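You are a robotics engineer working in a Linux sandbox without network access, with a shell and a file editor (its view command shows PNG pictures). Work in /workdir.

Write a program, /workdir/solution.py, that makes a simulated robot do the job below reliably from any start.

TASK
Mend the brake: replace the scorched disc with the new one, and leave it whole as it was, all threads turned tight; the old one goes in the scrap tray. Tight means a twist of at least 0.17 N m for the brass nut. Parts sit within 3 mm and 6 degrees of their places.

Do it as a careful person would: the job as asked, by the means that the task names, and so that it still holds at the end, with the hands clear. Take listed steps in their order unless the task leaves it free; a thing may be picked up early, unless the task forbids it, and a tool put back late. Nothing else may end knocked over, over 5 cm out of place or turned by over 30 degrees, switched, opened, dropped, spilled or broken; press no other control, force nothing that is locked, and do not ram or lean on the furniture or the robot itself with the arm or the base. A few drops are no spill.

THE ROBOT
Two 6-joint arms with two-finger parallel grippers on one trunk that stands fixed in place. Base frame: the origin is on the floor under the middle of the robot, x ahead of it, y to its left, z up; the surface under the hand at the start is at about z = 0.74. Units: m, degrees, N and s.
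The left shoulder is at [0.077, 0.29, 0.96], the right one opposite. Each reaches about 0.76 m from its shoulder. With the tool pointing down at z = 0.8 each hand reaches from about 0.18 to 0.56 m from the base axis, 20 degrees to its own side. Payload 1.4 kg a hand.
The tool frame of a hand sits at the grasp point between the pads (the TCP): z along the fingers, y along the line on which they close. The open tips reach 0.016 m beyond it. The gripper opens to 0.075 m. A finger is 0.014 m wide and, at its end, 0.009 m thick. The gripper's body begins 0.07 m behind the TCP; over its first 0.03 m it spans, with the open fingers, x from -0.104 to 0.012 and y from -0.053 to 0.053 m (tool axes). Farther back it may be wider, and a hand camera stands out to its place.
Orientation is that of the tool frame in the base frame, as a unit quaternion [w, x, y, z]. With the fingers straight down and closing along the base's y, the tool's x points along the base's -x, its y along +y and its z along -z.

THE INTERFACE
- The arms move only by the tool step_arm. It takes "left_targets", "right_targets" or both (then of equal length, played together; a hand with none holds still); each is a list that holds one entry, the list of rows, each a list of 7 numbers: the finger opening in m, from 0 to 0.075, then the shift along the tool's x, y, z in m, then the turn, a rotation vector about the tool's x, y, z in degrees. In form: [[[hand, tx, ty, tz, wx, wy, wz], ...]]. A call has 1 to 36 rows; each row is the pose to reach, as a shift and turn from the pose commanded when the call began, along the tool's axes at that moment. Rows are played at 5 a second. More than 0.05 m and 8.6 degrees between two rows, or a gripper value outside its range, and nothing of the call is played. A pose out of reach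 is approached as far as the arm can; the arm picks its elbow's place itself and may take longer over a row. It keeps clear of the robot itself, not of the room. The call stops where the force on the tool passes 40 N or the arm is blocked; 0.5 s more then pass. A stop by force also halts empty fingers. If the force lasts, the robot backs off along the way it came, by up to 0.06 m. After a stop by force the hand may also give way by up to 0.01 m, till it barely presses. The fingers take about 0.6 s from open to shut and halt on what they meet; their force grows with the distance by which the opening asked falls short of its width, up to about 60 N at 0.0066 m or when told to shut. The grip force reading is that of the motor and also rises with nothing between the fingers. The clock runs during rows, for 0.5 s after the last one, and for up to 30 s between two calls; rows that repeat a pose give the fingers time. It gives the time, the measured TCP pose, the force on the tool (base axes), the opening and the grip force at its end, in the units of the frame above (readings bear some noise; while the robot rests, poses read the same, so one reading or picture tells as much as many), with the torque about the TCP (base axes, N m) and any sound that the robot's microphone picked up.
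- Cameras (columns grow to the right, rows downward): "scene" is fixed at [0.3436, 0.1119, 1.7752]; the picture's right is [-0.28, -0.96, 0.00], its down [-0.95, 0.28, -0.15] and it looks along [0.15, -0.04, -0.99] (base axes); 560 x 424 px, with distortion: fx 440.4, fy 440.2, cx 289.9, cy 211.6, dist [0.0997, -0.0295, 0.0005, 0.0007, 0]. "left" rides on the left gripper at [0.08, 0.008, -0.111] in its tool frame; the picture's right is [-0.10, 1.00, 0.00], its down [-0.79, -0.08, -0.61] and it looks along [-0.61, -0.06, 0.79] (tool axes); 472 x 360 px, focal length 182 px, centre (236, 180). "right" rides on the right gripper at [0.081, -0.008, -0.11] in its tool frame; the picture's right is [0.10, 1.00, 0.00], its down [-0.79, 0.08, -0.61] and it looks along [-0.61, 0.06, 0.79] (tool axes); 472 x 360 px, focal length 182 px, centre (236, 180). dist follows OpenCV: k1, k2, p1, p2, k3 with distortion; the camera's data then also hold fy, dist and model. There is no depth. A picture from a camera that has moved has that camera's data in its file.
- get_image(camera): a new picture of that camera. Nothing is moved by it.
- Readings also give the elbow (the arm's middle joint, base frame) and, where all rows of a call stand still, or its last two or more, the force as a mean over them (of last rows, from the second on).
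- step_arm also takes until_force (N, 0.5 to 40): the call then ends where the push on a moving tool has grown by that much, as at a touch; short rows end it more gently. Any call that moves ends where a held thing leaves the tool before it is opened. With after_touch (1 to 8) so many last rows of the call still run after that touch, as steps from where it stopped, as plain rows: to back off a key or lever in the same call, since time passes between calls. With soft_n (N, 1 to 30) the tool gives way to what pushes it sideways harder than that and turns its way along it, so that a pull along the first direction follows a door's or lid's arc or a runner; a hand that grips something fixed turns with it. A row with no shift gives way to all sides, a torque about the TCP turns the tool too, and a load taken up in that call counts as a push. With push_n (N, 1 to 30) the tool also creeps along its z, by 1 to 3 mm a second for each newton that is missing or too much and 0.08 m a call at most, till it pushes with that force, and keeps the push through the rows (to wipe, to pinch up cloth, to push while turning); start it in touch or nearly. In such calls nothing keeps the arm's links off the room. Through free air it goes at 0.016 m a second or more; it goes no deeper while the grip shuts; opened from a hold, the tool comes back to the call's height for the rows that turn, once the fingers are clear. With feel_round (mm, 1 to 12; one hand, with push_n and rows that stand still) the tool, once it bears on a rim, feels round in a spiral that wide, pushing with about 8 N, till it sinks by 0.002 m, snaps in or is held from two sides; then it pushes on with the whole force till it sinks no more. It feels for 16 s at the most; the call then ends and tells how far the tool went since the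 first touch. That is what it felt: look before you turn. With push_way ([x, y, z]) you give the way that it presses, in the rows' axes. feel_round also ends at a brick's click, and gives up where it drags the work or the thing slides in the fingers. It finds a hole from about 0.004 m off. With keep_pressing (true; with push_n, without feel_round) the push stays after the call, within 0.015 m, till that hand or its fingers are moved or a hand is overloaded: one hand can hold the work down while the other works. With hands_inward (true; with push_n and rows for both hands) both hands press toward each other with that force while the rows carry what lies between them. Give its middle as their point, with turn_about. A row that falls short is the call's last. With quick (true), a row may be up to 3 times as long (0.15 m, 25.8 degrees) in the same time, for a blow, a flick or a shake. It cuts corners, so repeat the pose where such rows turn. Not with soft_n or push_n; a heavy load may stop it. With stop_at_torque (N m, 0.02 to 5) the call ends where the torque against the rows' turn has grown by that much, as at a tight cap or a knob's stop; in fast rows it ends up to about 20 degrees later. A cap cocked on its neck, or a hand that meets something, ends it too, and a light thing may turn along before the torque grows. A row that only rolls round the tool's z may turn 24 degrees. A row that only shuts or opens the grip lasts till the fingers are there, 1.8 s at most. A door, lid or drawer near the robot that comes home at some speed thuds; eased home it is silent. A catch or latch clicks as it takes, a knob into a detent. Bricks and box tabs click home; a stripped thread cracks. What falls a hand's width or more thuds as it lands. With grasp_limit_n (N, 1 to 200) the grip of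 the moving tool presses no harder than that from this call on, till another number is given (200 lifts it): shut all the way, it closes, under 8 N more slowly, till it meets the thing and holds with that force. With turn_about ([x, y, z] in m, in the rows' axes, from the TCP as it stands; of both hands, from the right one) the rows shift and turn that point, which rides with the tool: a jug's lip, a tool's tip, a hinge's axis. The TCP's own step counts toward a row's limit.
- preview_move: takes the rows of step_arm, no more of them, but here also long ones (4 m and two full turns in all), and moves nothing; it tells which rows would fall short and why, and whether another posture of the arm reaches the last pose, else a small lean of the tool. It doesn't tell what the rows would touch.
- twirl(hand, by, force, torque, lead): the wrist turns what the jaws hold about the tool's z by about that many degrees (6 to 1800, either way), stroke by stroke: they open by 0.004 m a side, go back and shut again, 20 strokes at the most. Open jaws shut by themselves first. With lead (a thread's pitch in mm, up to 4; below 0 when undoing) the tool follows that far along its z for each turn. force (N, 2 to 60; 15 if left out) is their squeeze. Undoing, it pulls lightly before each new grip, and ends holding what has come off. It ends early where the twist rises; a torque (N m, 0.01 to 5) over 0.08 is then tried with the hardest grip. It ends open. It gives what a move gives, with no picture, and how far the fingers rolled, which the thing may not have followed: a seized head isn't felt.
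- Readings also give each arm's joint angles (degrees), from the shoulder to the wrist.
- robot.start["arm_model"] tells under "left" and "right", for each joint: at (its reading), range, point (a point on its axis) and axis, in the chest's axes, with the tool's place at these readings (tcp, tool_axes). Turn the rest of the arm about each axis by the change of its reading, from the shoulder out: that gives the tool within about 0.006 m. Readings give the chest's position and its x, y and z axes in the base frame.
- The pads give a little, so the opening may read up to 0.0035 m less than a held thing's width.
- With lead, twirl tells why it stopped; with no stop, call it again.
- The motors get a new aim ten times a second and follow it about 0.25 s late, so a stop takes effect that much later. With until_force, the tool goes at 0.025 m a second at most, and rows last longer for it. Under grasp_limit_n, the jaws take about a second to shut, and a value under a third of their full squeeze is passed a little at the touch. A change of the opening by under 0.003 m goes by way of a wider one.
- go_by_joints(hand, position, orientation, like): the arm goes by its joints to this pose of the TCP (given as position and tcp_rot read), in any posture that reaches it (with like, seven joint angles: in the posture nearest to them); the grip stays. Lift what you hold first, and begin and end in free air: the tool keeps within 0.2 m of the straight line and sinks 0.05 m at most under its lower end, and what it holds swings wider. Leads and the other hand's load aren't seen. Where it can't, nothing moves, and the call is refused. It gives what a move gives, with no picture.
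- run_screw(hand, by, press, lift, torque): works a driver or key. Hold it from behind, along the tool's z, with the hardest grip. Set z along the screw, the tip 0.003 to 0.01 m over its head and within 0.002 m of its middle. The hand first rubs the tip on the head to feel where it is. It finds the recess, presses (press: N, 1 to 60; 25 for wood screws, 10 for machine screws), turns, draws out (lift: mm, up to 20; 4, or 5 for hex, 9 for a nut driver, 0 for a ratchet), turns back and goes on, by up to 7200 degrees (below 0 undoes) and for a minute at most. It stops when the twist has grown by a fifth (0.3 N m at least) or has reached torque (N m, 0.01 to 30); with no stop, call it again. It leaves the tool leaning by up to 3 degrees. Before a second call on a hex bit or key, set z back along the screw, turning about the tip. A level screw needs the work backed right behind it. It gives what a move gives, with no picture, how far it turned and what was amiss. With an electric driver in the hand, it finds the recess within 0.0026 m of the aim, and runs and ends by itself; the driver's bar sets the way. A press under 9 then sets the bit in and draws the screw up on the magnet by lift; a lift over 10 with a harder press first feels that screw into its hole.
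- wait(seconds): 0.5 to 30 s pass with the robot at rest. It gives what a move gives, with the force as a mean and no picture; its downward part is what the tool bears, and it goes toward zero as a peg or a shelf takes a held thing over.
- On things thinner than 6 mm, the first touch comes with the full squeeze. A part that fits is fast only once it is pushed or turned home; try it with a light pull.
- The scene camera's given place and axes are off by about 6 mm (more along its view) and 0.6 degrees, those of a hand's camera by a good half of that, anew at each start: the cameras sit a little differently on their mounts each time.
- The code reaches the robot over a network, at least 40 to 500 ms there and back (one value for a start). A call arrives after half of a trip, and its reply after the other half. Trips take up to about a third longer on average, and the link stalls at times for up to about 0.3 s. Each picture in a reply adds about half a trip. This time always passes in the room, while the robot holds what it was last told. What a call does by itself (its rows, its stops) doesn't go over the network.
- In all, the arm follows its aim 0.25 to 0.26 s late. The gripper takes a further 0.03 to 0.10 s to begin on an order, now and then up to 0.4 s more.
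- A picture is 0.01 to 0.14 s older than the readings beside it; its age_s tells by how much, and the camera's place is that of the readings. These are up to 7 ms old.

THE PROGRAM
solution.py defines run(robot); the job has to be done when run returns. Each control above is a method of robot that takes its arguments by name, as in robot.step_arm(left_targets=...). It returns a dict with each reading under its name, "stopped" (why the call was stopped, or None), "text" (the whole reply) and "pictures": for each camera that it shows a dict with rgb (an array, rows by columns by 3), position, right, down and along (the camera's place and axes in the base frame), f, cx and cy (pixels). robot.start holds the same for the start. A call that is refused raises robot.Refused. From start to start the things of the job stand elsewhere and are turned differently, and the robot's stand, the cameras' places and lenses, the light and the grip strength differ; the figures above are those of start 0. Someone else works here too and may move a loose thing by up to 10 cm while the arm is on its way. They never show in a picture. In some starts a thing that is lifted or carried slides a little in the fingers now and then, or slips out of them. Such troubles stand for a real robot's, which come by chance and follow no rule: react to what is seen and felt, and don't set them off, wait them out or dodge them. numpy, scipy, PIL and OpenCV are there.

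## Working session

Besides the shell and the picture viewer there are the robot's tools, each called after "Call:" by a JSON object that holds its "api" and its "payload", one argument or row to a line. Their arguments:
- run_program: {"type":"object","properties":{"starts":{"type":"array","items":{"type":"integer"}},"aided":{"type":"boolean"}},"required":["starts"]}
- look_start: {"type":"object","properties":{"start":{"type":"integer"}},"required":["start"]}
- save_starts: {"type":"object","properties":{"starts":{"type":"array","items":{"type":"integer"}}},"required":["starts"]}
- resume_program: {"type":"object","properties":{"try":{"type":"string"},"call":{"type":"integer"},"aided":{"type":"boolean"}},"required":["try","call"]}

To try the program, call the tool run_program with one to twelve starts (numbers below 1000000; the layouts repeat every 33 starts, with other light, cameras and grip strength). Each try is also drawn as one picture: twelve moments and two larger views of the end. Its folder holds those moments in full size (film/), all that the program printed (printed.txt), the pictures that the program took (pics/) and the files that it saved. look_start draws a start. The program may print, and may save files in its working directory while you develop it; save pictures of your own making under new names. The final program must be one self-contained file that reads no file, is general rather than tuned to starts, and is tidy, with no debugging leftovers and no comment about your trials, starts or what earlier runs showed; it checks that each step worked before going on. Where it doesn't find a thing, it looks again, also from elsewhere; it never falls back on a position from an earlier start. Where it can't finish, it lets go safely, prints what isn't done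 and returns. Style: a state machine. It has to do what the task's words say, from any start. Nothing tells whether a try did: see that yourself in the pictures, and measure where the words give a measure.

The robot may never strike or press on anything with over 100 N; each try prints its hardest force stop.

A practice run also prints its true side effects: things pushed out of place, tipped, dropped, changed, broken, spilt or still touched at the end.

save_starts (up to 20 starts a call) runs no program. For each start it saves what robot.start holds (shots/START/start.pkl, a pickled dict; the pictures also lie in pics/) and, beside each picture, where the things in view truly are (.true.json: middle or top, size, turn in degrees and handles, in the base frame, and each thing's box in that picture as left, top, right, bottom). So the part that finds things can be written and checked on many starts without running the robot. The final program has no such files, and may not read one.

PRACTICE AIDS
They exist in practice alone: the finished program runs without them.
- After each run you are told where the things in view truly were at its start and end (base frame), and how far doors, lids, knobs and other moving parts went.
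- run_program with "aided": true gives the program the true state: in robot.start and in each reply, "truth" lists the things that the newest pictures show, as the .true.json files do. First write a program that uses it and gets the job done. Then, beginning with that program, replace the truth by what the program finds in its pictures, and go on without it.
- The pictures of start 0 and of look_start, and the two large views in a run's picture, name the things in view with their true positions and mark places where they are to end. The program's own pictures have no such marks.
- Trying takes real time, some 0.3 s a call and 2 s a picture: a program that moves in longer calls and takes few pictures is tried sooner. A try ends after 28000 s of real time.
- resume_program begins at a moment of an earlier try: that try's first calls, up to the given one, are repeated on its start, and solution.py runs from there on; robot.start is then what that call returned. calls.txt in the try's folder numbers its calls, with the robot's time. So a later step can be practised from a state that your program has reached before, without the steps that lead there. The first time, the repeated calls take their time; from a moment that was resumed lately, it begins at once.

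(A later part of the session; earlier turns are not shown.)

```bash
cd /workdir; cat src/a_*.py src/b_*.py src/c_*.py
```

```text
"""Mend the joint brake: swap the scorched disc for the new one and close the brake again.

The hand cameras are the measuring tools. Things are spotted by their colour and measured by fitting
their outlines; the same outlines calibrate the arms. A state machine picks each step from where the
parts are, so a step that goes wrong is cleared up and then taken again.
"""
import itertools
import re
from collections import Counter
from dataclasses import dataclass
from functools import cached_property

import cv2
import numpy as np
from scipy.optimize import least_squares
from scipy.spatial.transform import Rotation

UP = np.array([0.0, 0.0, 1.0])
TABLE = 0.74


class Trouble(Exception):
    """A step that could not be brought to its end."""


def turn(vector):
    """Rotation matrix of a rotation vector in degrees."""
    return Rotation.from_rotvec(np.asarray(vector, float), degrees=True).as_matrix()


def turn_of(matrix):
    """Rotation vector, in degrees, of a rotation matrix."""
    return Rotation.from_matrix(matrix).as_rotvec(degrees=True)


def heading(degrees):
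    return np.array([np.cos(np.radians(degrees)), np.sin(np.radians(degrees)), 0.0])


def bearing(vector):
    return float(np.degrees(np.arctan2(vector[1], vector[0])))


def wrap(degrees, period=360.0):
    return (degrees + period / 2) % period - period / 2


def arcsine(sine):
    """The size, in degrees, of the angle that has this sine."""
    return float(np.degrees(np.arcsin(min(abs(sine), 1))))


def norm(vector):
    return float(np.linalg.norm(vector))


def apart(a, b):
    """The distance between two points, seen from above."""
    return norm(a[:2] - b[:2])


def at_height(point, z):
    return np.array([point[0], point[1], z])


class Pose:
    """A place p and axes r (as columns)."""

    def __init__(self, p=(0, 0, 0), r=np.eye(3)):
        self.p, self.r = np.array(p, float), np.array(r, float)

    def __matmul__(self, other):
        return Pose(self.p + self.r @ other.p, self.r @ other.r)

    def inverse(self):
        return Pose(-self.r.T @ self.p, self.r.T)

    def apply(self, points):
        return np.asarray(points) @ self.r.T + self.p

    def shifted(self, shift):
        return Pose(self.p + shift, self.r)

    def nudged(self, step, pivot=None):
        """Turned by step[3:] (degrees) about the pivot, then shifted by step[:3]."""
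        pivot, r = self.p if pivot is None else pivot, turn(step[3:])
        return Pose(pivot + r @ (self.p - pivot) + step[:3], r @ self.r)

    def step_to(self, other):
        return np.r_[other.p - self.p, turn_of(other.r @ self.r.T)]

    def is_near(self, other, distance=0.008, angle=8.0):
        return norm(self.step_to(other) / np.repeat([distance, angle], 3)) < 1

    def yaw(self):
        return bearing(self.r[:, 1]) - 90

    def tilt(self):
        return float(np.degrees(np.arccos(np.clip(self.r[2, 2], -1, 1))))


def standing(point, yaw=0.0, tilt=0.0):
    """The pose of a thing at the point; its top leans back against its yaw by the tilt."""
    return Pose(point, turn(UP * yaw) @ turn([0, -tilt, 0]))


# ---------------------------------------------------------------- seeing

FINGER = np.array([[7, 15.9, -35], [7, 11.7, -25], [7, 7.4, -15], [7, 5.7, -8], [7, 4.3, 0], [7, 2.9, 8],
                   [7, 1.5, 14.3], [7, 0, 14.3], [-5, 0, 14.3], [-12, 0, 7], [-20, 0, -3.2],
                   [-35, 0, -27.3], [-50, 0, -48.2]]) / 1000
OPPONENTS = np.float32([[30, 60, 10], [90, -120, 30], [35, 75, -110]])
CIRCLE = np.array([heading(angle) for angle in range(0, 360, 20)])
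CELL = 0.002
GRID = np.stack(np.broadcast_arrays(np.arange(0.18, 0.82, CELL)[:, None], np.arange(-0.46, 0.56, CELL), 0.0), -1)


def picture_pose(picture):
    return Pose(picture["position"], turn(turn_of(np.array([picture[k] for k in ("right", "down", "along")]).T)))


class Shape:
    """The edges and the upright solid cylinders (x, y, radius, foot, top) of a thing.

    An edge is a point, its tangent, and the side from which it shows (zero if from all).
    The contrast tells how much light, red and yellow count in finding the edges in a picture.
    """

    contrast = (1.0, 1.5, 1.5)

    def __init__(self, points=np.zeros((0, 3)), tangents=np.zeros((0, 3)), sides=0, solids=(), walls=()):
        self.points, self.tangents, self.sides = points, tangents, sides + 0 * points
        self.solids, self.walls = list(solids), list(walls)

    def __add__(self, other):
        return Shape(np.vstack([self.points, other.points]), np.vstack([self.tangents, other.tangents]),
                     np.vstack([self.sides, other.sides]), self.solids + other.solids, self.walls + other.walls)

    def shifted(self, shift):
        step = np.array([shift[0], shift[1], 0, shift[2], shift[2]])
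        return Shape(self.points + shift, self.tangents, self.sides, [s + step for s in self.solids],
                     [w + step for w in self.walls])

    def hides(self, points, eye):
        """Which of the points lie behind this thing's solids."""
        ray, hidden = eye - points, np.zeros(len(points), bool)
        a, rise = (ray[:, :2] ** 2).sum(1) + 1e-12, np.where(np.abs(ray[:, 2]) < 1e-9, 1e-9, ray[:, 2])
        for x, y, radius, foot, top in self.solids:
            out = points[:, :2] - [x, y]
            b = (out * ray[:, :2]).sum(1)
            k = b * b - a * ((out * out).sum(1) - (radius - 3e-4) ** 2)
            root = np.sqrt(np.maximum(k, 0))
            u, v = (foot + 2e-4 - points[:, 2]) / rise, (top - 2e-4 - points[:, 2]) / rise
            enter = np.maximum(np.maximum((-b - root) / a, np.minimum(u, v)), 0)
            leave = np.minimum(np.minimum((-b + root) / a, np.maximum(u, v)), 1)
            hidden |= (k > 0) & (leave > enter)
        return hidden

    def outline(self, eye):
        """The edges seen from the eye, with the walls' silhouettes."""
        showing = ((eye - self.points) * self.sides).sum(1) >= 0
        points, tangents = [self.points[showing]], [self.tangents[showing]]
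        for x, y, radius, foot, top in self.walls:
            out, heights = eye - [x, y, eye[2]], np.arange(foot + 0.001, top, 0.0018)[:, None] * UP
            half = np.degrees(np.arccos(min(radius / max(norm(out), 1e-6), 1)))
            for way in (-1, 1):
                points.append([x, y, 0] + radius * heading(bearing(out) + way * half) + heights)
                tangents.append(UP + 0 * heights)
        points, tangents = np.vstack(points), np.vstack(tangents)
        seen = ~self.hides(points, eye)
        return points[seen], tangents[seen]


def ring(radius, z, gap=0.002):
    angles = np.linspace(0, 2 * np.pi, max(12, int(2 * np.pi * radius / gap)), endpoint=False)
    c, s = np.cos(angles), np.sin(angles)
    return Shape(np.c_[radius * c, radius * s, 0 * c + z], np.c_[-s, c, 0 * c])


def far_rim(radius, z):
    """The half of a ring that lies away from the eye."""
    edge = ring(radius, z)
    return Shape(edge.points, edge.tangents, np.cross(UP, edge.tangents))


def solid(radius, foot, top, wall=False):
    cylinder = np.array([0, 0, radius, foot, top])
    return Shape(solids=[cylinder], walls=[cylinder] if wall else [])


def polyline(corners, gap=0.002):
    shape = Shape()
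    for a, b in zip(corners[:-1], corners[1:]):
        count = max(2, int(norm(b - a) / gap))
        shape += Shape(a + (np.arange(count)[:, None] + 0.5) / count * (b - a),
                       np.tile((b - a) / norm(b - a), (count, 1)))
    return shape


def finger_outlines(opening):
    finger = FINGER + [0, opening / 2, 0]
    return finger, finger * [1, -1, 1]


def share_within(plan, known, inner, outer):
    """For each cell of a plan, the share of the known cells in a ring round it that are set."""
    steps = np.arange(-int(outer / CELL), int(outer / CELL) + 1) * CELL
    distance = np.hypot(steps[:, None], steps)
    kernel = np.float32((distance >= inner) & (distance <= outer))
    total, count = (cv2.filter2D(layer, -1, kernel / kernel.sum()) for layer in (plan * known, known))
    return total / np.maximum(count, 0.45)


class View:
    """A hand camera's picture, with the camera's pose and a gain that evens out dull and crisp cameras."""

    def __init__(self, picture, pose, gain=1.0):
        self.pose, self.focal, self.gain = pose, picture["f"], gain
        self.centre = np.array([picture["cx"], picture["cy"]]) - 0.5
        rgb = picture["rgb"].astype(np.float32) / 255
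        self.lab = cv2.cvtColor(rgb, cv2.COLOR_RGB2Lab)
        self.light = cv2.GaussianBlur(rgb ** 2.2 @ OPPONENTS.T, (0, 0), 0.6)
        self.covered = np.zeros(self.lab.shape[:2], np.uint8)

    def project(self, points, camera=None):
        camera = self.pose if camera is None else camera
        local = (points - camera.p) @ camera.r
        return local[..., :2] / np.maximum(local[..., 2:], 1e-3) * self.focal + self.centre

    def slid(self, point, lift, over=0.0):
        """The point, lifted so that what is that far over it stays on its line of sight."""
        ray = point + UP * over - self.pose.p
        return point + ray * lift / ray[2]

    def cover(self, pixels, margin):
        """Leave out the polygon with these corners."""
        corners = [np.round(pixels).astype(np.int32)]
        cv2.fillPoly(self.covered, corners, 1)
        cv2.polylines(self.covered, corners, True, 1, 2 * margin)

    def cover_gripper(self, mount, opening):
        """Leave out the pixels that the hand's own fingers and body fill."""
        for finger in finger_outlines(opening):
            root = finger[0] + np.array([0, np.sign(finger[0, 1]) * 0.012, -0.02])
            self.cover(self.project(np.vstack([root, finger, [0.007, finger[-1, 1], -0.07]]), mount), 2)
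        self.covered[int(self.project(np.array([0.007, 0, -0.056]), mount)[1]) - 2:] = 1

    def cover_thing(self, shape, pose):
        self.cover(cv2.convexHull(np.float32(self.project(pose.apply(shape.points))))[:, 0], 2)

    @cached_property
    def paints(self):
        """Masks of the colours on the bench, judged against the blue table and the grey gripper."""
        lab = cv2.GaussianBlur(self.lab, (0, 0), 1.0)
        light, tint = lab[..., 0], lab[..., 1:] / (lab[..., :1] + 16)
        lit = tint[(light > 30) & (self.covered == 0)]
        table = np.median(lit[lit[:, 1] <= np.percentile(lit[:, 1], 25)], 0)
        contrast = np.clip(norm(table - np.median(tint[-85:-15, 195:275], (0, 1))), 0.055, 0.11)
        red, yellow = np.moveaxis((tint - table) / contrast, -1, 0)
        blue = (np.hypot(red, yellow) < 0.65) & (light > 20)
        shaded = (np.abs(red) < 0.65) & (yellow > -1.5) & (yellow < 0.65) & (light > 20)
        busy = np.sqrt((np.square(np.gradient(lab, axis=(0, 1)))).sum((0, 3))) / (light + 16)
        plain = blue & (busy < 0.011 + 2 * np.median(busy[blue]))
        return {"blue": shaded, "table": plain, "any": ~plain,
                "yellow": (yellow > 2.6) & (red > -0.15 * yellow) & (red < 0.5 * yellow) & (light > 22),
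                "dark": (light < 0.62 * np.median(light[blue])) & (yellow > 1.5) & (red > 0),
                "green": (yellow > 1.8) & (red < -0.2 * yellow),
                "red": (red > 2.8) & (red > 0.7 * yellow)}

    def from_above(self, z, *masks):
        """The masks laid out on the grid at the height z, and last the cells that this view shows."""
        pixels = np.float32(self.project(GRID + UP * z))
        near = np.linalg.norm(GRID + UP * z - self.pose.p, axis=2) < 3.2 * (self.pose.p[2] - z)
        return [cv2.remap(np.float32(mask), pixels, None, cv2.INTER_LINEAR) * near
                for mask in (*masks, self.covered == 0)]

    def spots(self, paint, radius, height):
        """Places, best first, where a patch of that paint and size stands with bare table round it."""
        blur = 0.006 + 0.6 * height
        patch, table, known = self.from_above(TABLE + height / 2, self.paints[paint], self.paints["table"])
        score = (share_within(patch, known, 0, radius)
                 * share_within(table, known, radius + blur, radius + blur + 0.014))
        places = []
        while score.max() > 0.33 and len(places) < 5:
            distance = np.linalg.norm(GRID - GRID.reshape(-1, 3)[score.argmax()], axis=2)
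            peak = (distance < radius + blur) & (score > 0.9 * score.max())
            places.append(at_height(GRID[peak].mean(0), TABLE))
            score[distance < 1.5 * radius + blur] = 0
        return places

    def share(self, paint, points):
        """The share of these points, or of each row of them, that show in that paint."""
        pixels = self.project(points)
        u, v = np.moveaxis(np.round(pixels).astype(int) % self.covered.shape[::-1], -1, 0)
        return np.mean(self.paints[paint][v, u] & self.shows(pixels), -1)

    def overlap(self, shape, pose, paint):
        """How well a shape's silhouette matches the paint; what is neither paint nor table may stand in front of it."""
        inside = np.zeros_like(self.covered)
        for x, y, radius, foot, top in shape.solids:
            rims = pose.apply(np.vstack([[x, y, z] + radius * CIRCLE for z in (foot, top)]))
            cv2.fillConvexPoly(inside, cv2.convexHull(np.int32(self.project(rims).clip(-999, 999).round())), 1)
        painted, bare = (self.paints[name] & (self.covered == 0) for name in (paint, "table"))
        hit, near, missed = (np.count_nonzero(area & mask) for area, mask in (
            (inside, painted), (cv2.dilate(inside, np.ones((15, 15))), painted), (inside, bare)))
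        return hit / (near + missed + 0.2 * np.count_nonzero(inside) + 1)

    def shows(self, pixels):
        height, width = self.covered.shape
        u, v = np.round(pixels[..., 0]).astype(int), np.round(pixels[..., 1]).astype(int)
        inside = (u > 2) & (u < width - 3) & (v > 2) & (v < height - 3)
        return inside & (self.covered[v.clip(0, height - 1), u.clip(0, width - 1)] == 0)

    def edges(self, pixels, normals, reach, contrast):
        """For each pixel, the offset along its normal of the likeliest edge, and that edge's steepness.

        Edges are found in linear light, where the lens's blur doesn't shift them toward their dark side.
        """
        along, across = np.arange(-reach - 0.75, reach + 0.76, 0.25), normals[:, ::-1] * [-1, 1]
        profile = 0
        for side in (-0.8, 0, 0.8):
            grid = (pixels[:, None] + along[:, None] * normals[:, None] + side * across[:, None]).astype(np.float32)
            profile = profile + cv2.remap(self.light, grid, None, cv2.INTER_CUBIC, borderMode=cv2.BORDER_REPLICATE)
        slope, along = np.linalg.norm((profile[:, 4:] - profile[:, :-4]) * contrast, axis=2) / 3, along[2:-2]
        a, b, c = slope[:, :-2], slope[:, 1:-1], slope[:, 2:]
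        steep = b * self.gain / 2.2 * np.maximum(profile[:, 3:-3, 0] / 300, 0.01) ** (1 / 2.2 - 1)
        score = ((b >= c) & (b > a)) * steep / (steep + 4) * np.exp(-0.5 * (along[1:-1] / (0.8 * reach)) ** 2)
        best = np.arange(len(pixels)), score.argmax(1)
< truncated lines 329-374 >
...ain, from the fingers' outline in its picture."""
    view, fingers = View(picture, mount), finger_outlines(opening)
    hand = view.fit(polyline(fingers[0]) + polyline(fingers[1]), Pose(), [2.5] * 3 + [0.25] * 3, mount.p,
                    (9, 8, 6, 5, 4, 3, 2, 1.5))[1]
    mount = hand.inverse() @ mount
    _, pixels, normals = view.visible(polyline(fingers[0][:8]) + polyline(fingers[1][:8]), mount)
    return mount, 22 / np.clip(np.median(view.edges(pixels, normals, 2, (1, 0, 0))[1]), 11, 27)


# ---------------------------------------------------------------- the arms

FINGERTIP = np.array([0.0, 0.0, 0.016])
FINGER_HULL = np.array([[-48, -27, -10, 5, 14.3], [-62, -47, -36, -14, -5], [20, 17, 10, 6, 6]]) / 1000
FINGER_SKIN = np.array([[x, y, z] for z in np.linspace(-0.048, 0.0143, 18)
                        for x in np.linspace(np.interp(z, FINGER_HULL[0], FINGER_HULL[1]), 0.007, 8)
                        for y in (0, np.interp(z, FINGER_HULL[0], FINGER_HULL[2]))])
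HOUSING = np.array(list(itertools.product(np.linspace(-0.104, 0.012, 10), np.linspace(-0.053, 0.053, 9), [-0.07])))
CAMERA_CASE = [0.005, 0, -0.008] + 0.014 * np.array(list(itertools.product((-1, 0, 1), repeat=3)))


def pinch(point, yaw, pitch):
    """The tool pose with the fingers on both sides of the point and their lowest corners level with it.

    They close level and across the yaw, and point down, leaning toward the yaw by the pitch.
    """
    axes, sine = standing(point, yaw, pitch).r @ np.diag([-1.0, 1.0, -1.0]), abs(np.sin(np.radians(pitch)))
    along = min(0.007, 0.0029 / max(sine, 1e-6))
    return Pose(point + UP * along * sine - axes @ (FINGERTIP + [np.sign(pitch) * (0.007 - along), 0, 0]), axes)


def pitch_of(tool):
    return float(np.degrees(np.arctan2(-tool.r[2, 0], -tool.r[2, 2])))


class Link:
    """The robot, its newest readings, and the count of the clicks that it has heard."""

    def __init__(self, robot):
        self.robot, self.readings, self.text, self.clicks = robot, robot.start, "", 0

    def call(self, name, **arguments):
        reply = getattr(self.robot, name)(**arguments)
        if "left_position" in reply:
            self.readings, self.text = reply, reply["text"].lower()
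            self.clicks += bool(re.search(r"heard:.*(click|snap)", self.text))
        return reply


class Arm:
    """One arm: its kinematics, its calibration, and moves that make up for the joints' friction."""

    JOINTS = [0, 1, 3, 4, 5, 6]
    SCATTER = np.array([0.15, 0.3, 0.5, 0.4, 0.2, 0.2])
    STIFFNESS = np.array([80.0, 80.0, 80.0, 10.0, 10.0, 10.0])
    SLOWNESS = np.array([0, 0, 0, 0.9, 0.9, 0.9])
    PLAY = np.array([0.14, 0.0, 0.0, 0.0, 0.0, 0.0])

    def __init__(self, link, side):
        start, model = link.robot.start, link.robot.start["arm_model"][side]
        chest = Pose(start["chest position"], np.array(start["chest axes"]).T)
        self.link, self.side = link, side
        self.zero = np.array(model["at"])[self.JOINTS]
        self.limits = np.array(model["range"])[self.JOINTS]
        self.points = chest.apply(np.array(model["point"])[self.JOINTS])
        self.axes = np.array(model["axis"])[self.JOINTS] @ chest.r.T
        self.axes /= np.linalg.norm(self.axes, axis=1)[:, None]
        self.home = chest @ Pose(model["tcp"], turn(turn_of(np.array(model["tool_axes"]).T)))
        self.offsets, self.sag, self.calibrated = np.zeros(6), 0.0, False
        self.play, self.slack = self.PLAY.copy(), np.zeros(6)
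        self.opening = 0.075
        self.q = self.read()
        self.command, self.doubt = self.q.copy(), np.full(6, 0.2 ** 2)
        picture = start["pictures"][side]
        mount = self.chain(self.q).inverse() @ picture_pose(picture)
        self.mount, self.gain = fit_camera(picture, mount, self.width())

    def chain(self, q, jacobian=False):
        """The tool's pose at joint angles q, as the motors would read it."""
        r, t, axes, points = np.eye(3), np.zeros(3), [], []
        for axis, point, step in zip(self.axes, self.points, turn(self.axes * (q - self.zero)[:, None])):
            axes.append(r @ axis)
            points.append(r @ point + t)
            t, r = t + r @ (point - step @ point), r @ step
        pose = Pose(t, r) @ self.home
        if not jacobian:
            return pose
        return pose, np.vstack([np.radians(np.cross(axes, pose.p - points)).T, np.transpose(axes)])

    def reading(self, name):
        return np.array(self.link.readings[f"{self.side}_{name}"])

    def width(self):
        return float(self.reading("opening"))

    def read(self):
        """Joint angles, sharpened by the finer reading of the tool's place."""
        q = self.reading("joint angles")[self.JOINTS]
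        pose, jacobian = self.chain(q, True)
        j, miss = jacobian[:3], self.reading("position") - pose.p
        return q + j.T @ np.linalg.solve(j @ j.T + np.eye(3) * 2.5e-5, miss)

    def tool(self):
        """Where the tool truly is."""
        return self.chain(self.q + self.offsets - self.slack * self.play).shifted(-UP * self.sag)

    def azimuth(self, point):
        return bearing(point - self.points[0])

    def radius(self, point):
        return apart(point, self.points[0])

    def look(self):
        picture = self.link.call("get_image", camera=self.side)["pictures"][self.side]
        view = View(picture, self.tool() @ self.mount, self.gain)
        view.cover_gripper(self.mount, self.width())
        return view

    def solve(self, goal, seed):
        """Joint angles that bring the tool truly to the goal, or None."""
        q, goal = seed + self.offsets, goal.shifted(UP * self.sag)
        scale = np.array([1, 1, 1, 0.003, 0.003, 0.003])
        for _ in range(40):
            pose, jacobian = self.chain(q, True)
            miss, jacobian = pose.step_to(goal) * scale, jacobian * scale[:, None]
            if norm(miss) < 2e-5:
                q = q - self.offsets
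                inside = np.all(q > self.limits[:, 0] + 1) and np.all(q < self.limits[:, 1] - 1)
                return q if inside else None
            step = np.linalg.solve(jacobian.T @ jacobian + 1e-9 * np.eye(6), jacobian.T @ miss)
            q += step / max(1.0, np.abs(step).max() / 15)
            q[2] = max(q[2], 20.0)
        return None

    def posture(self, goal):
        return self.solve(goal, np.array([self.azimuth(goal.p) * self.axes[0][2], 40.0, 70.0, 50.0, 90.0, 0.0]))

    def reaches(self, goal, elbow=50.0):
        """Whether the goal can be had with a bent elbow and room to spare in every joint."""
        q = self.posture(goal)
        return q is not None and q[2] > elbow and bool(np.all(np.abs(q - self.limits.mean(1))
                                                              < np.ptp(self.limits, axis=1) / 2 - 6))

    def path(self, poses):
        """Joint angles for a run of true poses; those on the way are drawn in if they lie out of reach."""
        run = [self.q]
        for pose in poses:
            backs = [0] if pose is poses[-1] else np.arange(0, 0.04, 0.005)
            tries = (self.solve(pose.shifted(-back * heading(self.azimuth(pose.p))), run[-1]) for back in backs)
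            run.append(next((q for q in tries if q is not None), None))
            if run[-1] is None:
                raise Trouble(f"the {self.side} arm does not reach {np.round(pose.p, 3)}")
        return run[1:]

    @staticmethod
    def friction(q):
        """By how many degrees each joint trails its aim; the shoulder's friction grows with its load."""
        return np.array([0.32, 0.76 + 0.95 * abs(np.sin(np.radians(q[1]))), 0.78, 0.66, 0.62, 0.55])

    def lead(self, run, force=None):
        """Commands for a run of joint angles: each joint is led by its friction, its play and the force wanted."""
        link, slack, commands = self.q - self.slack * self.play, self.slack.copy(), []
        lag = np.clip(self.command - self.q, -self.friction(self.q), self.friction(self.q))
        for goal in run:
            way = np.where(np.abs(goal - link) > 0.04, np.sign(goal - link), 0.0)
            link = np.where(way != 0, goal, link)
            slack = np.where(way != 0, way, slack)
            lag = np.where(way != 0, way * self.friction(goal), lag)
            commands.append(link + slack * self.play + lag + self.strain(goal, force))
        return list(commands + np.diff(np.array(run + run[-1:]), axis=0) * self.SLOWNESS)

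    def strain(self, q, force):
        """How far the joints' aims must lie beyond q for the tool to push with that force."""
        if force is None:
            return 0.0
        return np.degrees(np.degrees(self.chain(q, True)[1][:3]).T @ force / self.STIFFNESS)

    def send(self, commands, opening, free=True, **options):
        """Play joint commands as rows; returns why the arm was stopped, or None."""
        limit, steps = np.array([0.047, 8.2]) * (2.5 if options.get("quick") else 1), []
        for before, command in zip([self.command] + commands, commands):
            step = self.chain(before).step_to(self.chain(command))
            parts = int(np.ceil(max(norm(step[:3]) / limit[0], norm(step[3:]) / limit[1], 1e-6)))
            steps += [before + (command - before) * k / parts for k in range(1, parts + 1)]
        self.opening, stopped = opening, None
        while steps and not stopped:
            part, steps = steps[:36], steps[36:]
            origin = self.chain(self.command).inverse()
            rows = [[float(v) for v in (opening, *row.p, *turn_of(row.r))]
                    for row in (origin @ self.chain(command) for command in part)]
            stopped = self.link.call("step_arm", **{self.side + "_targets": [rows]}, **options)["stopped"]
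            short = re.search(r"out of reach.*?row (\d+)", self.link.text)
            self.track(part[:int(short[1])] if short else part, free and not (steps or stopped or short))
            if stopped or short:
                lag = 0.0 if stopped else np.clip(self.command - self.q, -self.friction(self.q), self.friction(self.q))
                self.command, self.doubt, stopped = self.q + lag, self.doubt + 1.0, stopped or "out of reach"
        return stopped

    def track(self, commands, free):
        """Keep account of the joints' aims, which a stop leaves in doubt, and of the side where their play lies."""
        expected, travel = self.q, np.zeros(6)
        for command in commands:
            step = np.clip(expected, command - self.friction(command), command + self.friction(command)) - expected
            self.slack = np.clip(self.slack + step / np.maximum(self.play, 0.05), -1, 1)
            travel = np.where(step * travel < 0, 0, travel) + step
            expected = expected + step
        self.q, self.command, self.doubt = self.read(), commands[-1], self.doubt + 0.015 ** 2
        if free:
            miss = (self.q - expected) * (np.abs(travel) > 0.8)
            gain = (miss != 0) * self.doubt / (self.doubt + self.SCATTER ** 2)
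            surprise = np.maximum(np.abs((1 - gain) * miss) - 3 * self.SCATTER, 0)
            self.command, self.doubt = self.command + gain * miss, (1 - gain) * self.doubt + (0.2 * surprise) ** 2

    def limber(self):
        """Move every joint a little, upward, to learn where its aim lies after a stop."""
        way = np.where(self.chain(self.q, True)[1][2] > 0, 1, -1)
        self.move(self.chain(self.q + self.offsets + 2.5 * way), pace=0.015)

    def facing(self, pose):
        """The yaw of a tool pose, counted so that the wrist never has to pass its stop."""
        return self.azimuth(pose.p) + wrap(pose.yaw() - self.azimuth(pose.p))

    def line(self, start, goal, pace):
        """Poses on the straight way to the goal."""
        swing = UP * (self.facing(goal) - self.facing(start))
        lean = turn_of(turn(-swing) @ goal.r @ start.r.T)
        count = int(np.ceil(max(norm(goal.p - start.p) / pace, np.hypot(norm(swing), norm(lean)) / 7.0, 1e-6)))
        return [Pose(start.p + share * (goal.p - start.p), turn(share * swing) @ turn(share * lean) @ start.r)
                for share in np.arange(1, count + 1) / count]

    def follow(self, poses, opening=None, settle=3, force=None, ease=False, **options):
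        """Go along the poses, one to a row; a new opening is made first, and ease takes the force off at the end.

        Returns whether a twist stopped it.
        """
        run = self.path(poses)
        commands = self.lead(run, force)
        first = [] if opening in (None, self.opening) else [self.command]
        last = commands[-1:] * settle + [commands[-1] - self.strain(run[-1], force)] * 2 * ease
        options.setdefault("free", force is None)
        stopped = self.send(first + commands + last, opening if first else self.opening, **options)
        if stopped and not ("stop_at_torque" in options and "torque" in stopped):
            raise Trouble(f"the {self.side} arm was stopped: {stopped}")
        return bool(stopped)

    def move(self, *goals, pace=0.025, **options):
        """Go through the goals on straight lines."""
        poses = [self.tool()]
        for goal in goals:
            poses += self.line(poses[-1], goal, pace)
        return self.follow(poses[1:], **options)

    def trim(self, goal, tolerance, tries=3):
        """Correct small errors in free air; returns what is left, as a share of the tolerance (2 mm in height)."""
        for left in range(tries, -1, -1):
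            error = max(apart(self.tool().p, goal.p) / tolerance, abs(self.tool().p[2] - goal.p[2]) / 0.002)
            if error < 1 or not left:
                return error
            self.move(goal, settle=2)

    def grip(self, opening, force=None):
        """Open or shut the fingers where they are; returns their width."""
        self.send([self.command], opening, free=False, **({} if force is None else {"grasp_limit_n": force}))
        return self.width()

    def calibrate(self, sightings, thing):
        """Fit the joints' offsets to sightings (joints, slack, tool pose in its frame) of one standing thing.

        Returns that thing's pose and the sightings' mean miss in standard deviations.
        """
        spread = np.r_[0.3, 1.5, 1.5, 5, 4, 5, 0.03, 0.06, 1, 1, 100]
        noise = np.r_[0.0008, 0.0008, 0.0008, 0.25, 0.25, 0.25]
        prior = np.r_[np.zeros(7), self.PLAY[0], thing.p[:2], thing.yaw()]

        def misses(x):
            thing = standing([x[8], x[9], TABLE + x[6]], x[10])
            return np.concatenate([self.chain(q + x[:6] - slack * np.r_[x[7], self.PLAY[1:]]).step_to(thing @ tool)
                                   / noise for q, slack, tool in sightings])

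        x = least_squares(lambda x: np.r_[misses(x), (x - prior) / spread], prior, x_scale=spread,
                          loss="soft_l1", f_scale=2).x
        self.offsets, self.sag, self.play[0] = x[:6], x[6], np.clip(x[7], 0.05, 0.3)
        return standing([x[8], x[9], TABLE], x[10]), float(np.abs(misses(x)).mean())
```

```bash
cd /workdir; sed -n 222,276p src/b_vision.py; cat src/d_*.py src/e_*.py
```

```text
        steep = b * self.gain / 2.2 * np.maximum(profile[:, 3:-3, 0] / 300, 0.01) ** (1 / 2.2 - 1)
        score = ((b >= c) & (b > a)) * steep / (steep + 4) * np.exp(-0.5 * (along[1:-1] / (0.8 * reach)) ** 2)
        best = np.arange(len(pixels)), score.argmax(1)
        a, b, c = a[best], b[best], c[best]
        offset = along[1:-1][best[1]] + 0.25 * np.clip(0.5 * (a - c) / np.minimum(a - 2 * b + c, -1e-6), -1, 1)
        return offset, (score[best] > 0) * steep[best]

    def visible(self, shape, camera):
        """A shape's edge points in sight, with their pixels and normals."""
        points, tangents = shape.outline(camera.p)
        pixels = self.project(points, camera)
        keep = self.shows(pixels)
        points, pixels = points[keep], pixels[keep]
        way = self.project(points + 1e-4 * tangents[keep], camera) - pixels
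        return points, pixels, way[:, ::-1] * [1, -1] / (np.linalg.norm(way, axis=1)[:, None] + 1e-12)

    def fit(self, shape, guess, spread, pivot, reaches=(6, 5, 4, 3, 2, 1.5, 1.5)):
        """Fit a shape's pose to the edges; spread is the guess's doubt (mm, then degrees about the pivot).

        Returns the share of its outline that lies on edges, and the pose.
        """
        spread, x, pose = np.array(spread) * [0.001, 0.001, 0.001, 1, 1, 1], np.zeros(6), guess
        tiny = np.r_[1e-5, 1e-5, 1e-5, 0.01, 0.01, 0.01]
        for reach in reaches:
            points, pixels, normals = self.visible(shape, pose.inverse() @ self.pose)
            if len(points) < max(12, 0.15 * len(shape.points)):
                return 0.0, pose
            offset, steepness = self.edges(pixels, normals, reach, shape.contrast)
            strength = steepness ** 2 / (steepness ** 2 + 16)
            moved = [self.project(guess.nudged(x + step, pivot).apply(points)) for step in np.diag(tiny)]
            slopes = np.stack([((m - pixels) * normals).sum(1) for m in moved], 1) * (spread / tiny)
            step = np.zeros(6)
            for scale in (0.6, 0.35, 0.2, 0.2, 0.2):
                miss = offset - slopes @ step
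                weight = strength / (1 + (miss / (scale * reach)) ** 2) / max(0.8, 0.5 * reach) ** 2
                step = np.linalg.solve(slopes.T @ (slopes * weight[:, None]) + np.eye(6),
                                       slopes.T @ (weight * offset) - x / spread)
            x = x + step * spread
            pose = guess.nudged(x, pivot)
        return float(np.mean(strength * np.exp(-0.5 * ((offset - slopes @ step) / 0.5) ** 2))), pose

    def best_fit(self, shape, guesses, spread, lift):
        """The best of the fits from these guesses, each pivoting that far above its foot."""
        return max((self.fit(shape, guess, spread, guess.apply(UP * lift)) for guess in guesses),
                   key=lambda fit: fit[0], default=(0.0, None))


def fit_camera(picture, mount, opening):
    """The camera's true pose on the hand and its gain, from the fingers' outline in its picture."""
    view, fingers = View(picture, mount), finger_outlines(opening)
    hand = view.fit(polyline(fingers[0]) + polyline(fingers[1]), Pose(), [2.5] * 3 + [0.25] * 3, mount.p,
                    (9, 8, 6, 5, 4, 3, 2, 1.5))[1]
    mount = hand.inverse() @ mount
    _, pixels, normals = view.visible(polyline(fingers[0][:8]) + polyline(fingers[1][:8]), mount)
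    return mount, 22 / np.clip(np.median(view.edges(pixels, normals, 2, (1, 0, 0))[1]), 11, 27)


# ---------------------------------------------------------------- the things (heights from each one's underside)

STUDS = [0.039 * heading(120 * k) for k in range(3)]
BOSS_TOP, THREAD_LENGTH, THREAD_PITCH, TRAY_FLOOR = 0.057, 0.006, 0.001, 0.004


def hexagon(flats, z):
    return polyline([flats / np.sqrt(3) * heading(30 + 60 * k) + UP * z for k in range(7)], 0.0015)


def tray_edge(half, z, outside, label=0.0):
    """A square with round corners that shows from outside (1) or inside (-1), less the part that a label takes."""
    points = [0.043 * np.sqrt(2) * heading(45 + 90 * k) + (half - 0.043) * heading(90 * k + angle) + UP * z
              for k in range(4) for angle in (0, 30, 60, 90)]
    edge = polyline(points + points[:1])
    keep = np.abs(edge.points[:, :2]).min(1) >= label
    return Shape(edge.points[keep], edge.tangents[keep], outside * np.cross(edge.tangents[keep], UP))


def at_studs(shape):
    return sum((shape.shifted(stud) for stud in STUDS), Shape())


BODY = (solid(0.048, 0, 0.024, True) + solid(0.047, 0.024, 0.03) + ring(0.048, 0, 0.004) + ring(0.047, 0.03, 0.003)
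        + solid(0.0085, 0.03, 0.039) + solid(0.0045, 0.039, 0.049)
        + at_studs(solid(0.005, 0.03, 0.039, True) + solid(0.003, 0.039, 0.053, True) + ring(0.005, 0.03)
                   + ring(0.003, 0.053)))
PLATE = (solid(0.047, 0, 0.006) + solid(0.02, 0.006, 0.018) + ring(0.047, 0.006, 0.003) + ring(0.047, 0, 0.004)
         + ring(0.02, 0.018, 0.003) + at_studs(ring(0.0029, 0.006)))
NUT = (solid(0.012, 0.014, 0.0258, True) + solid(0.007, 0, 0.014, True) + ring(0.01188, 0.02588, 0.0015)
       + ring(0.01188, 0.01412, 0.0015) + ring(0.00688, 0.00012, 0.0015) + ring(0.0033, 0.026) + ring(0.0033, 0))
COLLAR = solid(0.013, 0.0002, 0.0098, True) + ring(0.01278, 0.00978, 0.0015) + ring(0.01278, 0.00022, 0.0015)
DISC = solid(0.028, 0, 0.009) + ring(0.0279, 0.0089) + ring(0.0279, 0.0001) + hexagon(0.0172, 0.009)
SCORCHED = solid(0.028, 0, 0.009, True) + far_rim(0.0279, 0.0089) + ring(0.0279, 0.0001)
TRAY = solid(0.03, 0, 0.027) + tray_edge(0.0545, 0.0275, -1) + tray_edge(0.054, 0.005, 1, 0.032)
TRAY.contrast = (0.0, 0.0, 1.0)

# The tilts and yaws in which a part that has fallen may come to rest.
LEANING = ((0, 0), *itertools.product((20, 45), range(0, 360, 45)))
ON_EDGE = (*LEANING, *((90, yaw) for yaw in range(-90, 90, 30)))
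TOPPLED = ((0, 0), (180, 0), *((85, yaw) for yaw in range(0, 360, 30)))


@dataclass(eq=False)
class Thing:
    """Something on the bench.

    Symmetry is the turn after which it looks the same, or 0 if it is round; fair is the least share of its
    outline that a picture has to show. Upset, it lies, leans or is hemmed in; astray, it has to be looked for.
    """

    name: str
    shape: Shape
    paint: str
    radius: float
    height: float
    symmetry: int
    fair: float
    pose: Pose = None
    upset: bool = False
    astray: bool = False

    def resting(self, point, turned=0.0):
        """Its pose moved to the point, and set straight unless it is upset."""
        return Pose(point, self.pose.r @ turn(UP * turned)) if self.upset else standing(point, self.pose.yaw() + turned)

    def middle(self, pose):
        return pose.apply(UP * self.height / 2)

    def lowest(self, pose):
        return pose.apply(self.shape.points)[:, 2].min()

    def turns(self):
        return range(-self.symmetry // 2, self.symmetry // 2, 15) if self.symmetry else [0]

    def spread(self, shift, rise, lean, twist):
        """The doubt of a guess at its pose; a hexagon is a faint mark, so a fit is left free to follow it."""
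        if self.upset:
            return [shift, shift, 3, 5, 5, 5]
        return [shift, shift, rise, lean, lean, {0: 0.01, 60: 40}.get(self.symmetry, twist)]


@dataclass(eq=False)
class Part(Thing):
    """A part of the brake, gripped across its width with the fingertips at the height grip_at.

    Its seat is in the brake's frame; it meets its guide at the height entry over that, and sits at rise.
    Let go with less tilt than steady, it comes to stand.
    While it is in a hand, gripped is its pose there as it was taken, and held its pose there as last seen.
    """

    width: float = 0.0
    grip_at: float = 0.0
    squeeze: float = 0.0
    seat: np.ndarray = None
    entry: float = 0.0
    falls: tuple = LEANING
    steady: float = 35.0
    fitted: bool = True
    rise: float = 0.0
    tight: bool = True
    gripped: Pose = None
    held: Pose = None

    @property
    def opening(self):
        return min(self.width + (0.012 if self.upset else 0.02), 0.071)

    @property
    def span(self):
        """Its size between the fingers."""
        return self.height if self.held and abs(self.held.r[1, 2]) > 0.7 else self.width

    def grasp(self, pose, yaw, pitch):
        """The tool pose for gripping it: the tool leans with it, or, if it lies, grips across it or end to end."""
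        axis = pose.r[:, 2]
        if pose.tilt() < 45:
            return Pose(pose.p, turn(heading(bearing(axis) + 90) * pose.tilt())) @ pinch(UP * self.grip_at, yaw, pitch)
        endwise = abs(axis @ heading(yaw + 90)) > 0.7
        point = self.middle(pose) + axis * (0 if endwise else self.grip_at / 2)
        return pinch(at_height(point, max(point[2] - 0.0085, self.lowest(pose) + 0.0025)), yaw, pitch)

    def awkwardness(self, yaw, pitch):
        """How ill a grip at this yaw and pitch would serve to stand it up: by the tilt that the wrist can't undo."""
        ahead, aside, up = self.pose.r[:, 2] @ turn(UP * yaw)
        if self.pose.tilt() < 45:
            return arcsine(aside)
        left_over = abs(wrap(pitch + bearing([up, ahead]) - 4)) - 46
        return np.inf if 15 < arcsine(aside) < 68 else max(left_over, arcsine(aside))

    def flaw(self, tool):
        """How ill it is left if the tool lets it go like this: it should stand, or else lie along x."""
        pose = tool @ self.held
        return pose.tilt() if pose.tilt() < self.steady else 50 + abs(pose.tilt() - 85) + arcsine(pose.r[1, 2])

    def tool_for(self, point, yaw):
        """The tool pose, facing that yaw, that has this part standing at the point as it is held."""
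        tool = self.held.inverse()
        return standing(point, yaw - tool.yaw()) @ tool

    def laid(self, point, yaw, pitch):
        """The tool pose, at that yaw and about that pitch, that rests this part on the point."""
        tool = pinch(point, yaw, pitch)
        if (tool @ self.held).tilt() < 6:
            tool = self.tool_for(point, yaw)
        lowest = min(self.lowest(tool @ self.held), tool.apply(FINGER_SKIN)[:, 2].min() - 0.002)
        return tool.shifted(point - at_height(self.middle(tool @ self.held), lowest))


class Bench:
    """What is known of the things on the bench, and the looking that keeps it true."""

    GOOD, FAIR = 0.43, 0.33

    def __init__(self):
        disc = dict(width=0.056, grip_at=0.0017, squeeze=40, seat=UP * 0.03, entry=0.009)
        self.brake = Thing("brake", BODY, "any", 0.048, 0.071, 120, 0.4)
        self.tray = Thing("scrap tray", TRAY, "yellow", 0.06, 0.028, 90, 0.33)
        self.old_disc = Part("scorched disc", SCORCHED, "dark", 0.028, 0.009, 0, 0.45, **disc)
        self.new_disc = Part("new disc", DISC, "green", 0.028, 0.009, 60, 0.45, fitted=False, **disc)
        self.collar = Part("collar", COLLAR, "red", 0.013, 0.01, 0, 0.5, width=0.026, grip_at=0.0025, squeeze=50,
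                           seat=UP * 0.039, entry=0.01, falls=ON_EDGE)
        self.plate = Part("end plate", PLATE, "any", 0.047, 0.018, 120, 0.42, width=0.04, grip_at=0.008, squeeze=55,
                          seat=UP * 0.039, entry=0.014)
        self.nuts = [Part("nut", NUT, "yellow", 0.012, 0.026, 0, 0.52, width=0.024, grip_at=0.0135, squeeze=35,
                          seat=stud + UP * 0.045, entry=0.008, falls=TOPPLED, steady=12) for stud in STUDS[::-1]]
        self.parts = [self.old_disc, self.new_disc, self.collar, self.plate, *self.nuts]
        self.things = [self.brake, self.tray, *self.parts]
        self.brake.astray = self.tray.astray = self.new_disc.astray = True
        self.bare, self.left_edge = np.zeros(GRID.shape[:2], bool), np.inf

    def shape(self, thing):
        if thing is not self.brake:
            return thing.shape
        return sum((part.shape.shifted(part.seat + UP * part.rise) for part in self.parts if part.fitted), BODY)

    def top(self, thing):
        return max(solid[4] for solid in self.shape(thing).solids)

    def seat(self, part, rise=0.0):
        return self.brake.pose.apply(part.seat + UP * rise)

    def place(self, part):
        """A part's pose, on the brake or off it."""
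        return self.brake.resting(self.seat(part, part.rise)) if part.fitted else part.resting(part.pose.p)

    def others(self, thing):
        """The other things known to stand on the table."""
        loose = [part for part in self.parts if not (part.fitted or part.held or part.astray)]
        return [other for other in (self.brake, self.tray, *loose) if other.pose and other is not thing]

    def lose(self, part):
        """Note that a part is not where it was thought to be."""
        if part.fitted:
            part.pose = self.place(part)
        part.astray, part.fitted, part.tight = True, False, False

    def scrapped(self):
        disc, tray = self.old_disc, self.tray
        if disc.fitted or disc.held or disc.astray:
            return False
        return apart(disc.middle(disc.pose), tray.pose.p) < 0.04 and disc.middle(disc.pose)[2] < TABLE + tray.height

    def ground(self, points, things, margin=0.0, table=TABLE):
        """The height of what is under each point, with these things made wider by the margin."""
        heights = [np.full(len(points), table)]
        for thing in things:
            if thing is self.tray:
                out = np.abs(thing.pose.inverse().apply(points)[:, :2]).max(1)
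                heights.append(np.where(out < 0.055 + margin, TABLE + TRAY_FLOOR, table))
                heights.append(np.where(np.abs(out - 0.052) < 0.003 + margin, TABLE + thing.height, table))
                continue
            for x, y, radius, _, top in self.shape(thing).solids:
                inside = np.linalg.norm((points - thing.pose.apply([x, y, top]))[:, :2], axis=1) < radius + margin
                heights.append(np.where(inside, TABLE + top, table))
        return np.max(heights, 0)

    def spots(self, view, thing):
        """Places in the view where the thing may stand, apart from those that other things take."""
        return [spot for spot in view.spots(thing.paint, 0.85 * thing.radius, 0.8 * self.top(thing))
                if all(apart(spot, other.pose.p) > 0.8 * other.radius + 0.4 * thing.radius
                       for other in self.others(thing))]

    def see(self, view, thing, rise_doubt):
        """Measure a thing near its last place, or else wherever the view shows it; False if it doesn't."""
        shape, top, last = self.shape(thing), self.top(thing), thing.pose.p
        gap = (thing.lowest(thing.pose) if thing.upset else last[2]) - TABLE
        if abs(gap) < 0.004:
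            last = last - UP * gap / 2

        def fit(places, turns, shift, twist):
            guesses = [thing.resting(at_height(place, last[2]), turned) for place in places for turned in turns]
            return view.best_fit(shape, guesses, thing.spread(shift, rise_doubt, 0.5, twist), top)

        def rough_fits():
            for radius, step in ((0.006, 60), (0.013, 45)):
                yield fit([last + radius * heading(angle) for angle in range(0, 360, step)], [0], 10, 8)[1]
            spots = [spot for spot in self.spots(view, thing) if apart(spot, last) < 0.15]
            yield fit([last] + spots[:2], thing.turns(), 10, 8)[1]

        turns, others = np.array([0] if thing is self.brake else thing.turns()), rough_fits()
        quality, pose = fit([last], turns, 4, 3)
        while quality < thing.fair + 0.1 and (rough := next(others, None)):
            second = fit([rough.p], turns + wrap(rough.yaw() - thing.pose.yaw()), 4, 3)
            if second[0] > quality + 0.04:
                quality, pose = second
        if quality > thing.fair:
            thing.pose = pose
        return quality > thing.fair

    def discover(self, views, thing):
        """Look for a thing anywhere on the table, and take its place from the view that shows it best."""
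        best, shape = self.GOOD, self.shape(thing)
        for view in views:
            for spot in self.spots(view, thing):
                if thing.pose and apart(spot, thing.pose.p) > 0.25:
                    continue
                quality, pose = self.rough_fit(view, thing, spot)
                quality *= min(1.0, 0.3 + view.shows(view.project(pose.apply(shape.points))).mean())
                if quality > best:
                    best, thing.astray = quality, False
                    thing.pose = standing(view.slid(pose.p, TABLE - pose.p[2], self.top(thing) / 2), pose.yaw())
        return best > self.GOOD

    def rough_fit(self, view, thing, spot):
        """Fit a thing that stands somewhere near the spot, with little trust in the camera's pose."""
        shape, top, spread = self.shape(thing), self.top(thing), thing.spread(8, 8, 2.5, 8)
        ahead = 0.15 * thing.radius * heading(bearing(spot - view.pose.p))
        guesses = [standing(view.slid(spot + way * ahead, lift, top / 2), turned)
                   for way, lift in ((-1, 0), (0, -0.012), (1, 0)) for turned in thing.turns()]
        quality, pose = view.best_fit(shape, guesses, spread, top)
        if quality > 0.15:
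            guesses = [standing(view.slid(pose.p, TABLE + lift - pose.p[2], top / 2), pose.yaw())
                       for lift in (-0.02, -0.01, 0, 0.01)]
            pose = view.best_fit(shape, [pose] + guesses, spread, top)[1]
        return view.best_fit(shape, [pose], spread, top)

    def hunt(self, views, part, reach):
        """Look, within that reach of its last place, for a part that may lie anyhow; two views have to show it."""
        def overlap(pose):
            return np.mean([view.overlap(part.shape, pose, part.paint) for view in views])

        def fit(pose):
            fits = [view.best_fit(part.shape, [pose], [3, 3, 3, 7, 7, 7], part.height / 2) for view in views]
            qualities, steps = zip(*((quality, pose.step_to(seen)) for quality, seen in fits))
            return (np.average(sorted(qualities), weights=[1, 2, 4, 4][-len(views):]),
                    pose.nudged(np.average(steps, 0, np.power(qualities, 4) + 1e-9)))

        finds = []
        for count, guess in enumerate(sorted(self.leads(views, part, reach), key=overlap, reverse=True)[:400]):
            quality, pose = fit(guess)
            if quality > 0.25:
                quality, pose = fit(pose)
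            if quality > part.fair - 0.15 and not self.mistaken(part, part.middle(pose)[None])[0]:
                finds.append((quality + overlap(pose), quality, pose))
            if count > 40 and any(quality > part.fair + 0.05 for _, quality, _ in finds):
                break
        if finds:
            part.pose = max(finds, key=lambda find: find[0])[2]
        return bool(finds)

    def leads(self, views, part, reach):
        """Guesses at a lost part's pose: on its seat, and wherever its paint shows in two views."""
        last, step = part.middle(part.pose), round(0.3 * part.radius / CELL)
        cells = GRID[::step, ::step].reshape(-1, 3)
        cells = cells[np.linalg.norm(cells - at_height(last, 0), axis=1) < reach]
        cells = cells + UP * (self.ground(cells, self.others(part))[:, None] + part.height / 2)
        circles = cells[:, None] + 0.6 * part.radius * CIRCLE
        shares = np.sort([view.share(part.paint, circles) for view in views], 0)[-2] * ~self.mistaken(part, cells)
        best = np.argsort(np.linalg.norm(cells - last, axis=1) - shares)[:200]
        seated = [self.brake.pose @ Pose(part.seat + UP * part.entry * share) for share in (0, 0.5, 1)]
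        return seated + [pose for cell in cells[best[shares[best] > 0.3]] for pose in self.rests(part, cell)]

    def mistaken(self, part, points):
        """Which of the points are taken by other things of the part's paint."""
        taken = (self.ground(points, [self.tray], 0.006) > TABLE) & (part.paint == self.tray.paint)
        for other in self.parts:
            if other.paint == part.paint and not (other is part or other.astray):
                taken |= np.linalg.norm(points - other.middle(self.place(other)), axis=1) < 0.016
        return taken

    def rests(self, part, point):
        """The ways in which the part may have come to rest with its middle about the point: those that leave it low."""
        skin, rests = np.vstack([part.shape.points * [scale, scale, 1] for scale in (1, 0.6, 0.2)]), []
        for margin in (0, -0.005):
            poses = [standing(point, yaw, tilt) @ Pose(-UP * part.height / 2) for tilt, yaw in part.falls]
            lifts = [(self.ground(pose.apply(skin), self.others(part), margin) - pose.apply(skin)[:, 2]).max()
                     for pose in poses]
            poses = [pose.shifted(UP * lift) for pose, lift in zip(poses, lifts) if lift < min(lifts) + 0.009]
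            rests += [pose for pose in poses if not any(pose.is_near(rest, 0.003) for rest in rests)]
        return rests

    def regain(self, part):
        """Note how a part that has been found again stands: on the table, on its stud, or upset."""
        pose, seat = part.pose, self.seat(part)
        part.astray, part.rise = False, float(np.clip(pose.p[2] - seat[2], 0.001, part.entry))
        part.fitted = part in self.nuts and pose.tilt() < 15 and norm(pose.p - seat - UP * part.rise) < 0.007
        on_table = abs(pose.p[2] - TABLE) < 0.008 and self.ground(pose.p[None], self.others(part))[0] == TABLE
        part.upset = not (part.fitted or on_table and pose.tilt() < 10)

    def sits(self, view, part, rises):
        """How well the view shows a part over its seat at one of these heights, that height, and its tilt."""
        slack = (0.4, 0.01) if part in self.nuts else (1.0, 2.5)
        guesses = [self.brake.pose @ Pose(part.seat + UP * rise) for rise in rises]
        quality, pose = view.best_fit(part.shape, guesses, [slack[0], slack[0], 2, slack[1], slack[1], 0.01], 0)
        pose = self.brake.pose.inverse() @ pose
        return quality, pose.p[2] - part.seat[2], pose.tilt()

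    def hangs(self, view, nut, rise):
        """Whether the brake has come up with a nut that was lifted by that much."""
        brake, out = self.brake, heading(bearing(self.seat(nut) - self.brake.pose.p))
        tipping = np.r_[0, 0, 0, np.cross(out, UP) * np.degrees(rise / (brake.radius + norm(nut.seat[:2])))]
        down = [brake.pose, brake.pose.shifted(UP * 0.004)]
        up = [brake.pose.shifted(UP * rise), brake.pose.nudged(tipping, brake.pose.p - brake.radius * out)]
        down, up = (view.best_fit(self.shape(brake), guesses, [3, 3, 1.5, 1.5, 1.5, 3], self.top(brake) / 2)[0]
                    for guesses in (down, up))
        return up > down

    def note_bare_table(self, view, near=None):
        """Enter the view, all of it or just round a point, in the map of bare table; shadows don't spoil that."""
        table, blue, known = view.from_above(TABLE, view.paints["table"], view.paints["blue"])
        if near is not None:
            known *= np.linalg.norm(GRID - at_height(near, 0), axis=2) < 0.07
        self.bare = np.where(known > 0.99, (table > 0.5) | self.bare & (blue > 0.5), self.bare)
        self.left_edge = GRID[self.bare, 1].max(initial=self.brake.pose.p[1])

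    def room(self, part):
        """For each cell, how much room there is to spare for setting the part down there."""
        bare = cv2.medianBlur(np.uint8(self.bare), 5)
        room = cv2.distanceTransform(np.pad(bare, 1), cv2.DIST_L2, 5)[1:-1, 1:-1] * CELL - 0.012
        for other in self.others(part):
            clearance = other.radius + (0.03 if other is self.brake else 0.014)
            room = np.minimum(room, np.linalg.norm(GRID - at_height(other.pose.p, 0), axis=2) - clearance)
        return room - part.radius

    def free_spots(self, part, near, arms):
        """Bare places that these arms reach with ease, beginning near the given one; an upset part goes close in."""
        room, spots = self.room(part), []
        cost = np.linalg.norm(GRID - at_height(near, 0), axis=2) + 10.0 * (room < 0) + 4 * np.maximum(0.018 - room, 0)
        for arm in arms:
            radius = np.linalg.norm(GRID - at_height(arm.points[0], 0), axis=2)
            cost += 10.0 * ((radius < 0.29) | (radius > 0.555)) + np.maximum(radius - 0.5, 0)
            cost += 3 * np.maximum(radius - 0.4, 0) * part.upset
        while cost.min() < 0.6 and len(spots) < 40:
            spots.append(at_height(GRID.reshape(-1, 3)[cost.argmin()], TABLE))
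            cost[np.linalg.norm(GRID - at_height(spots[-1], 0), axis=2) < 0.025] = np.inf
        return spots
```

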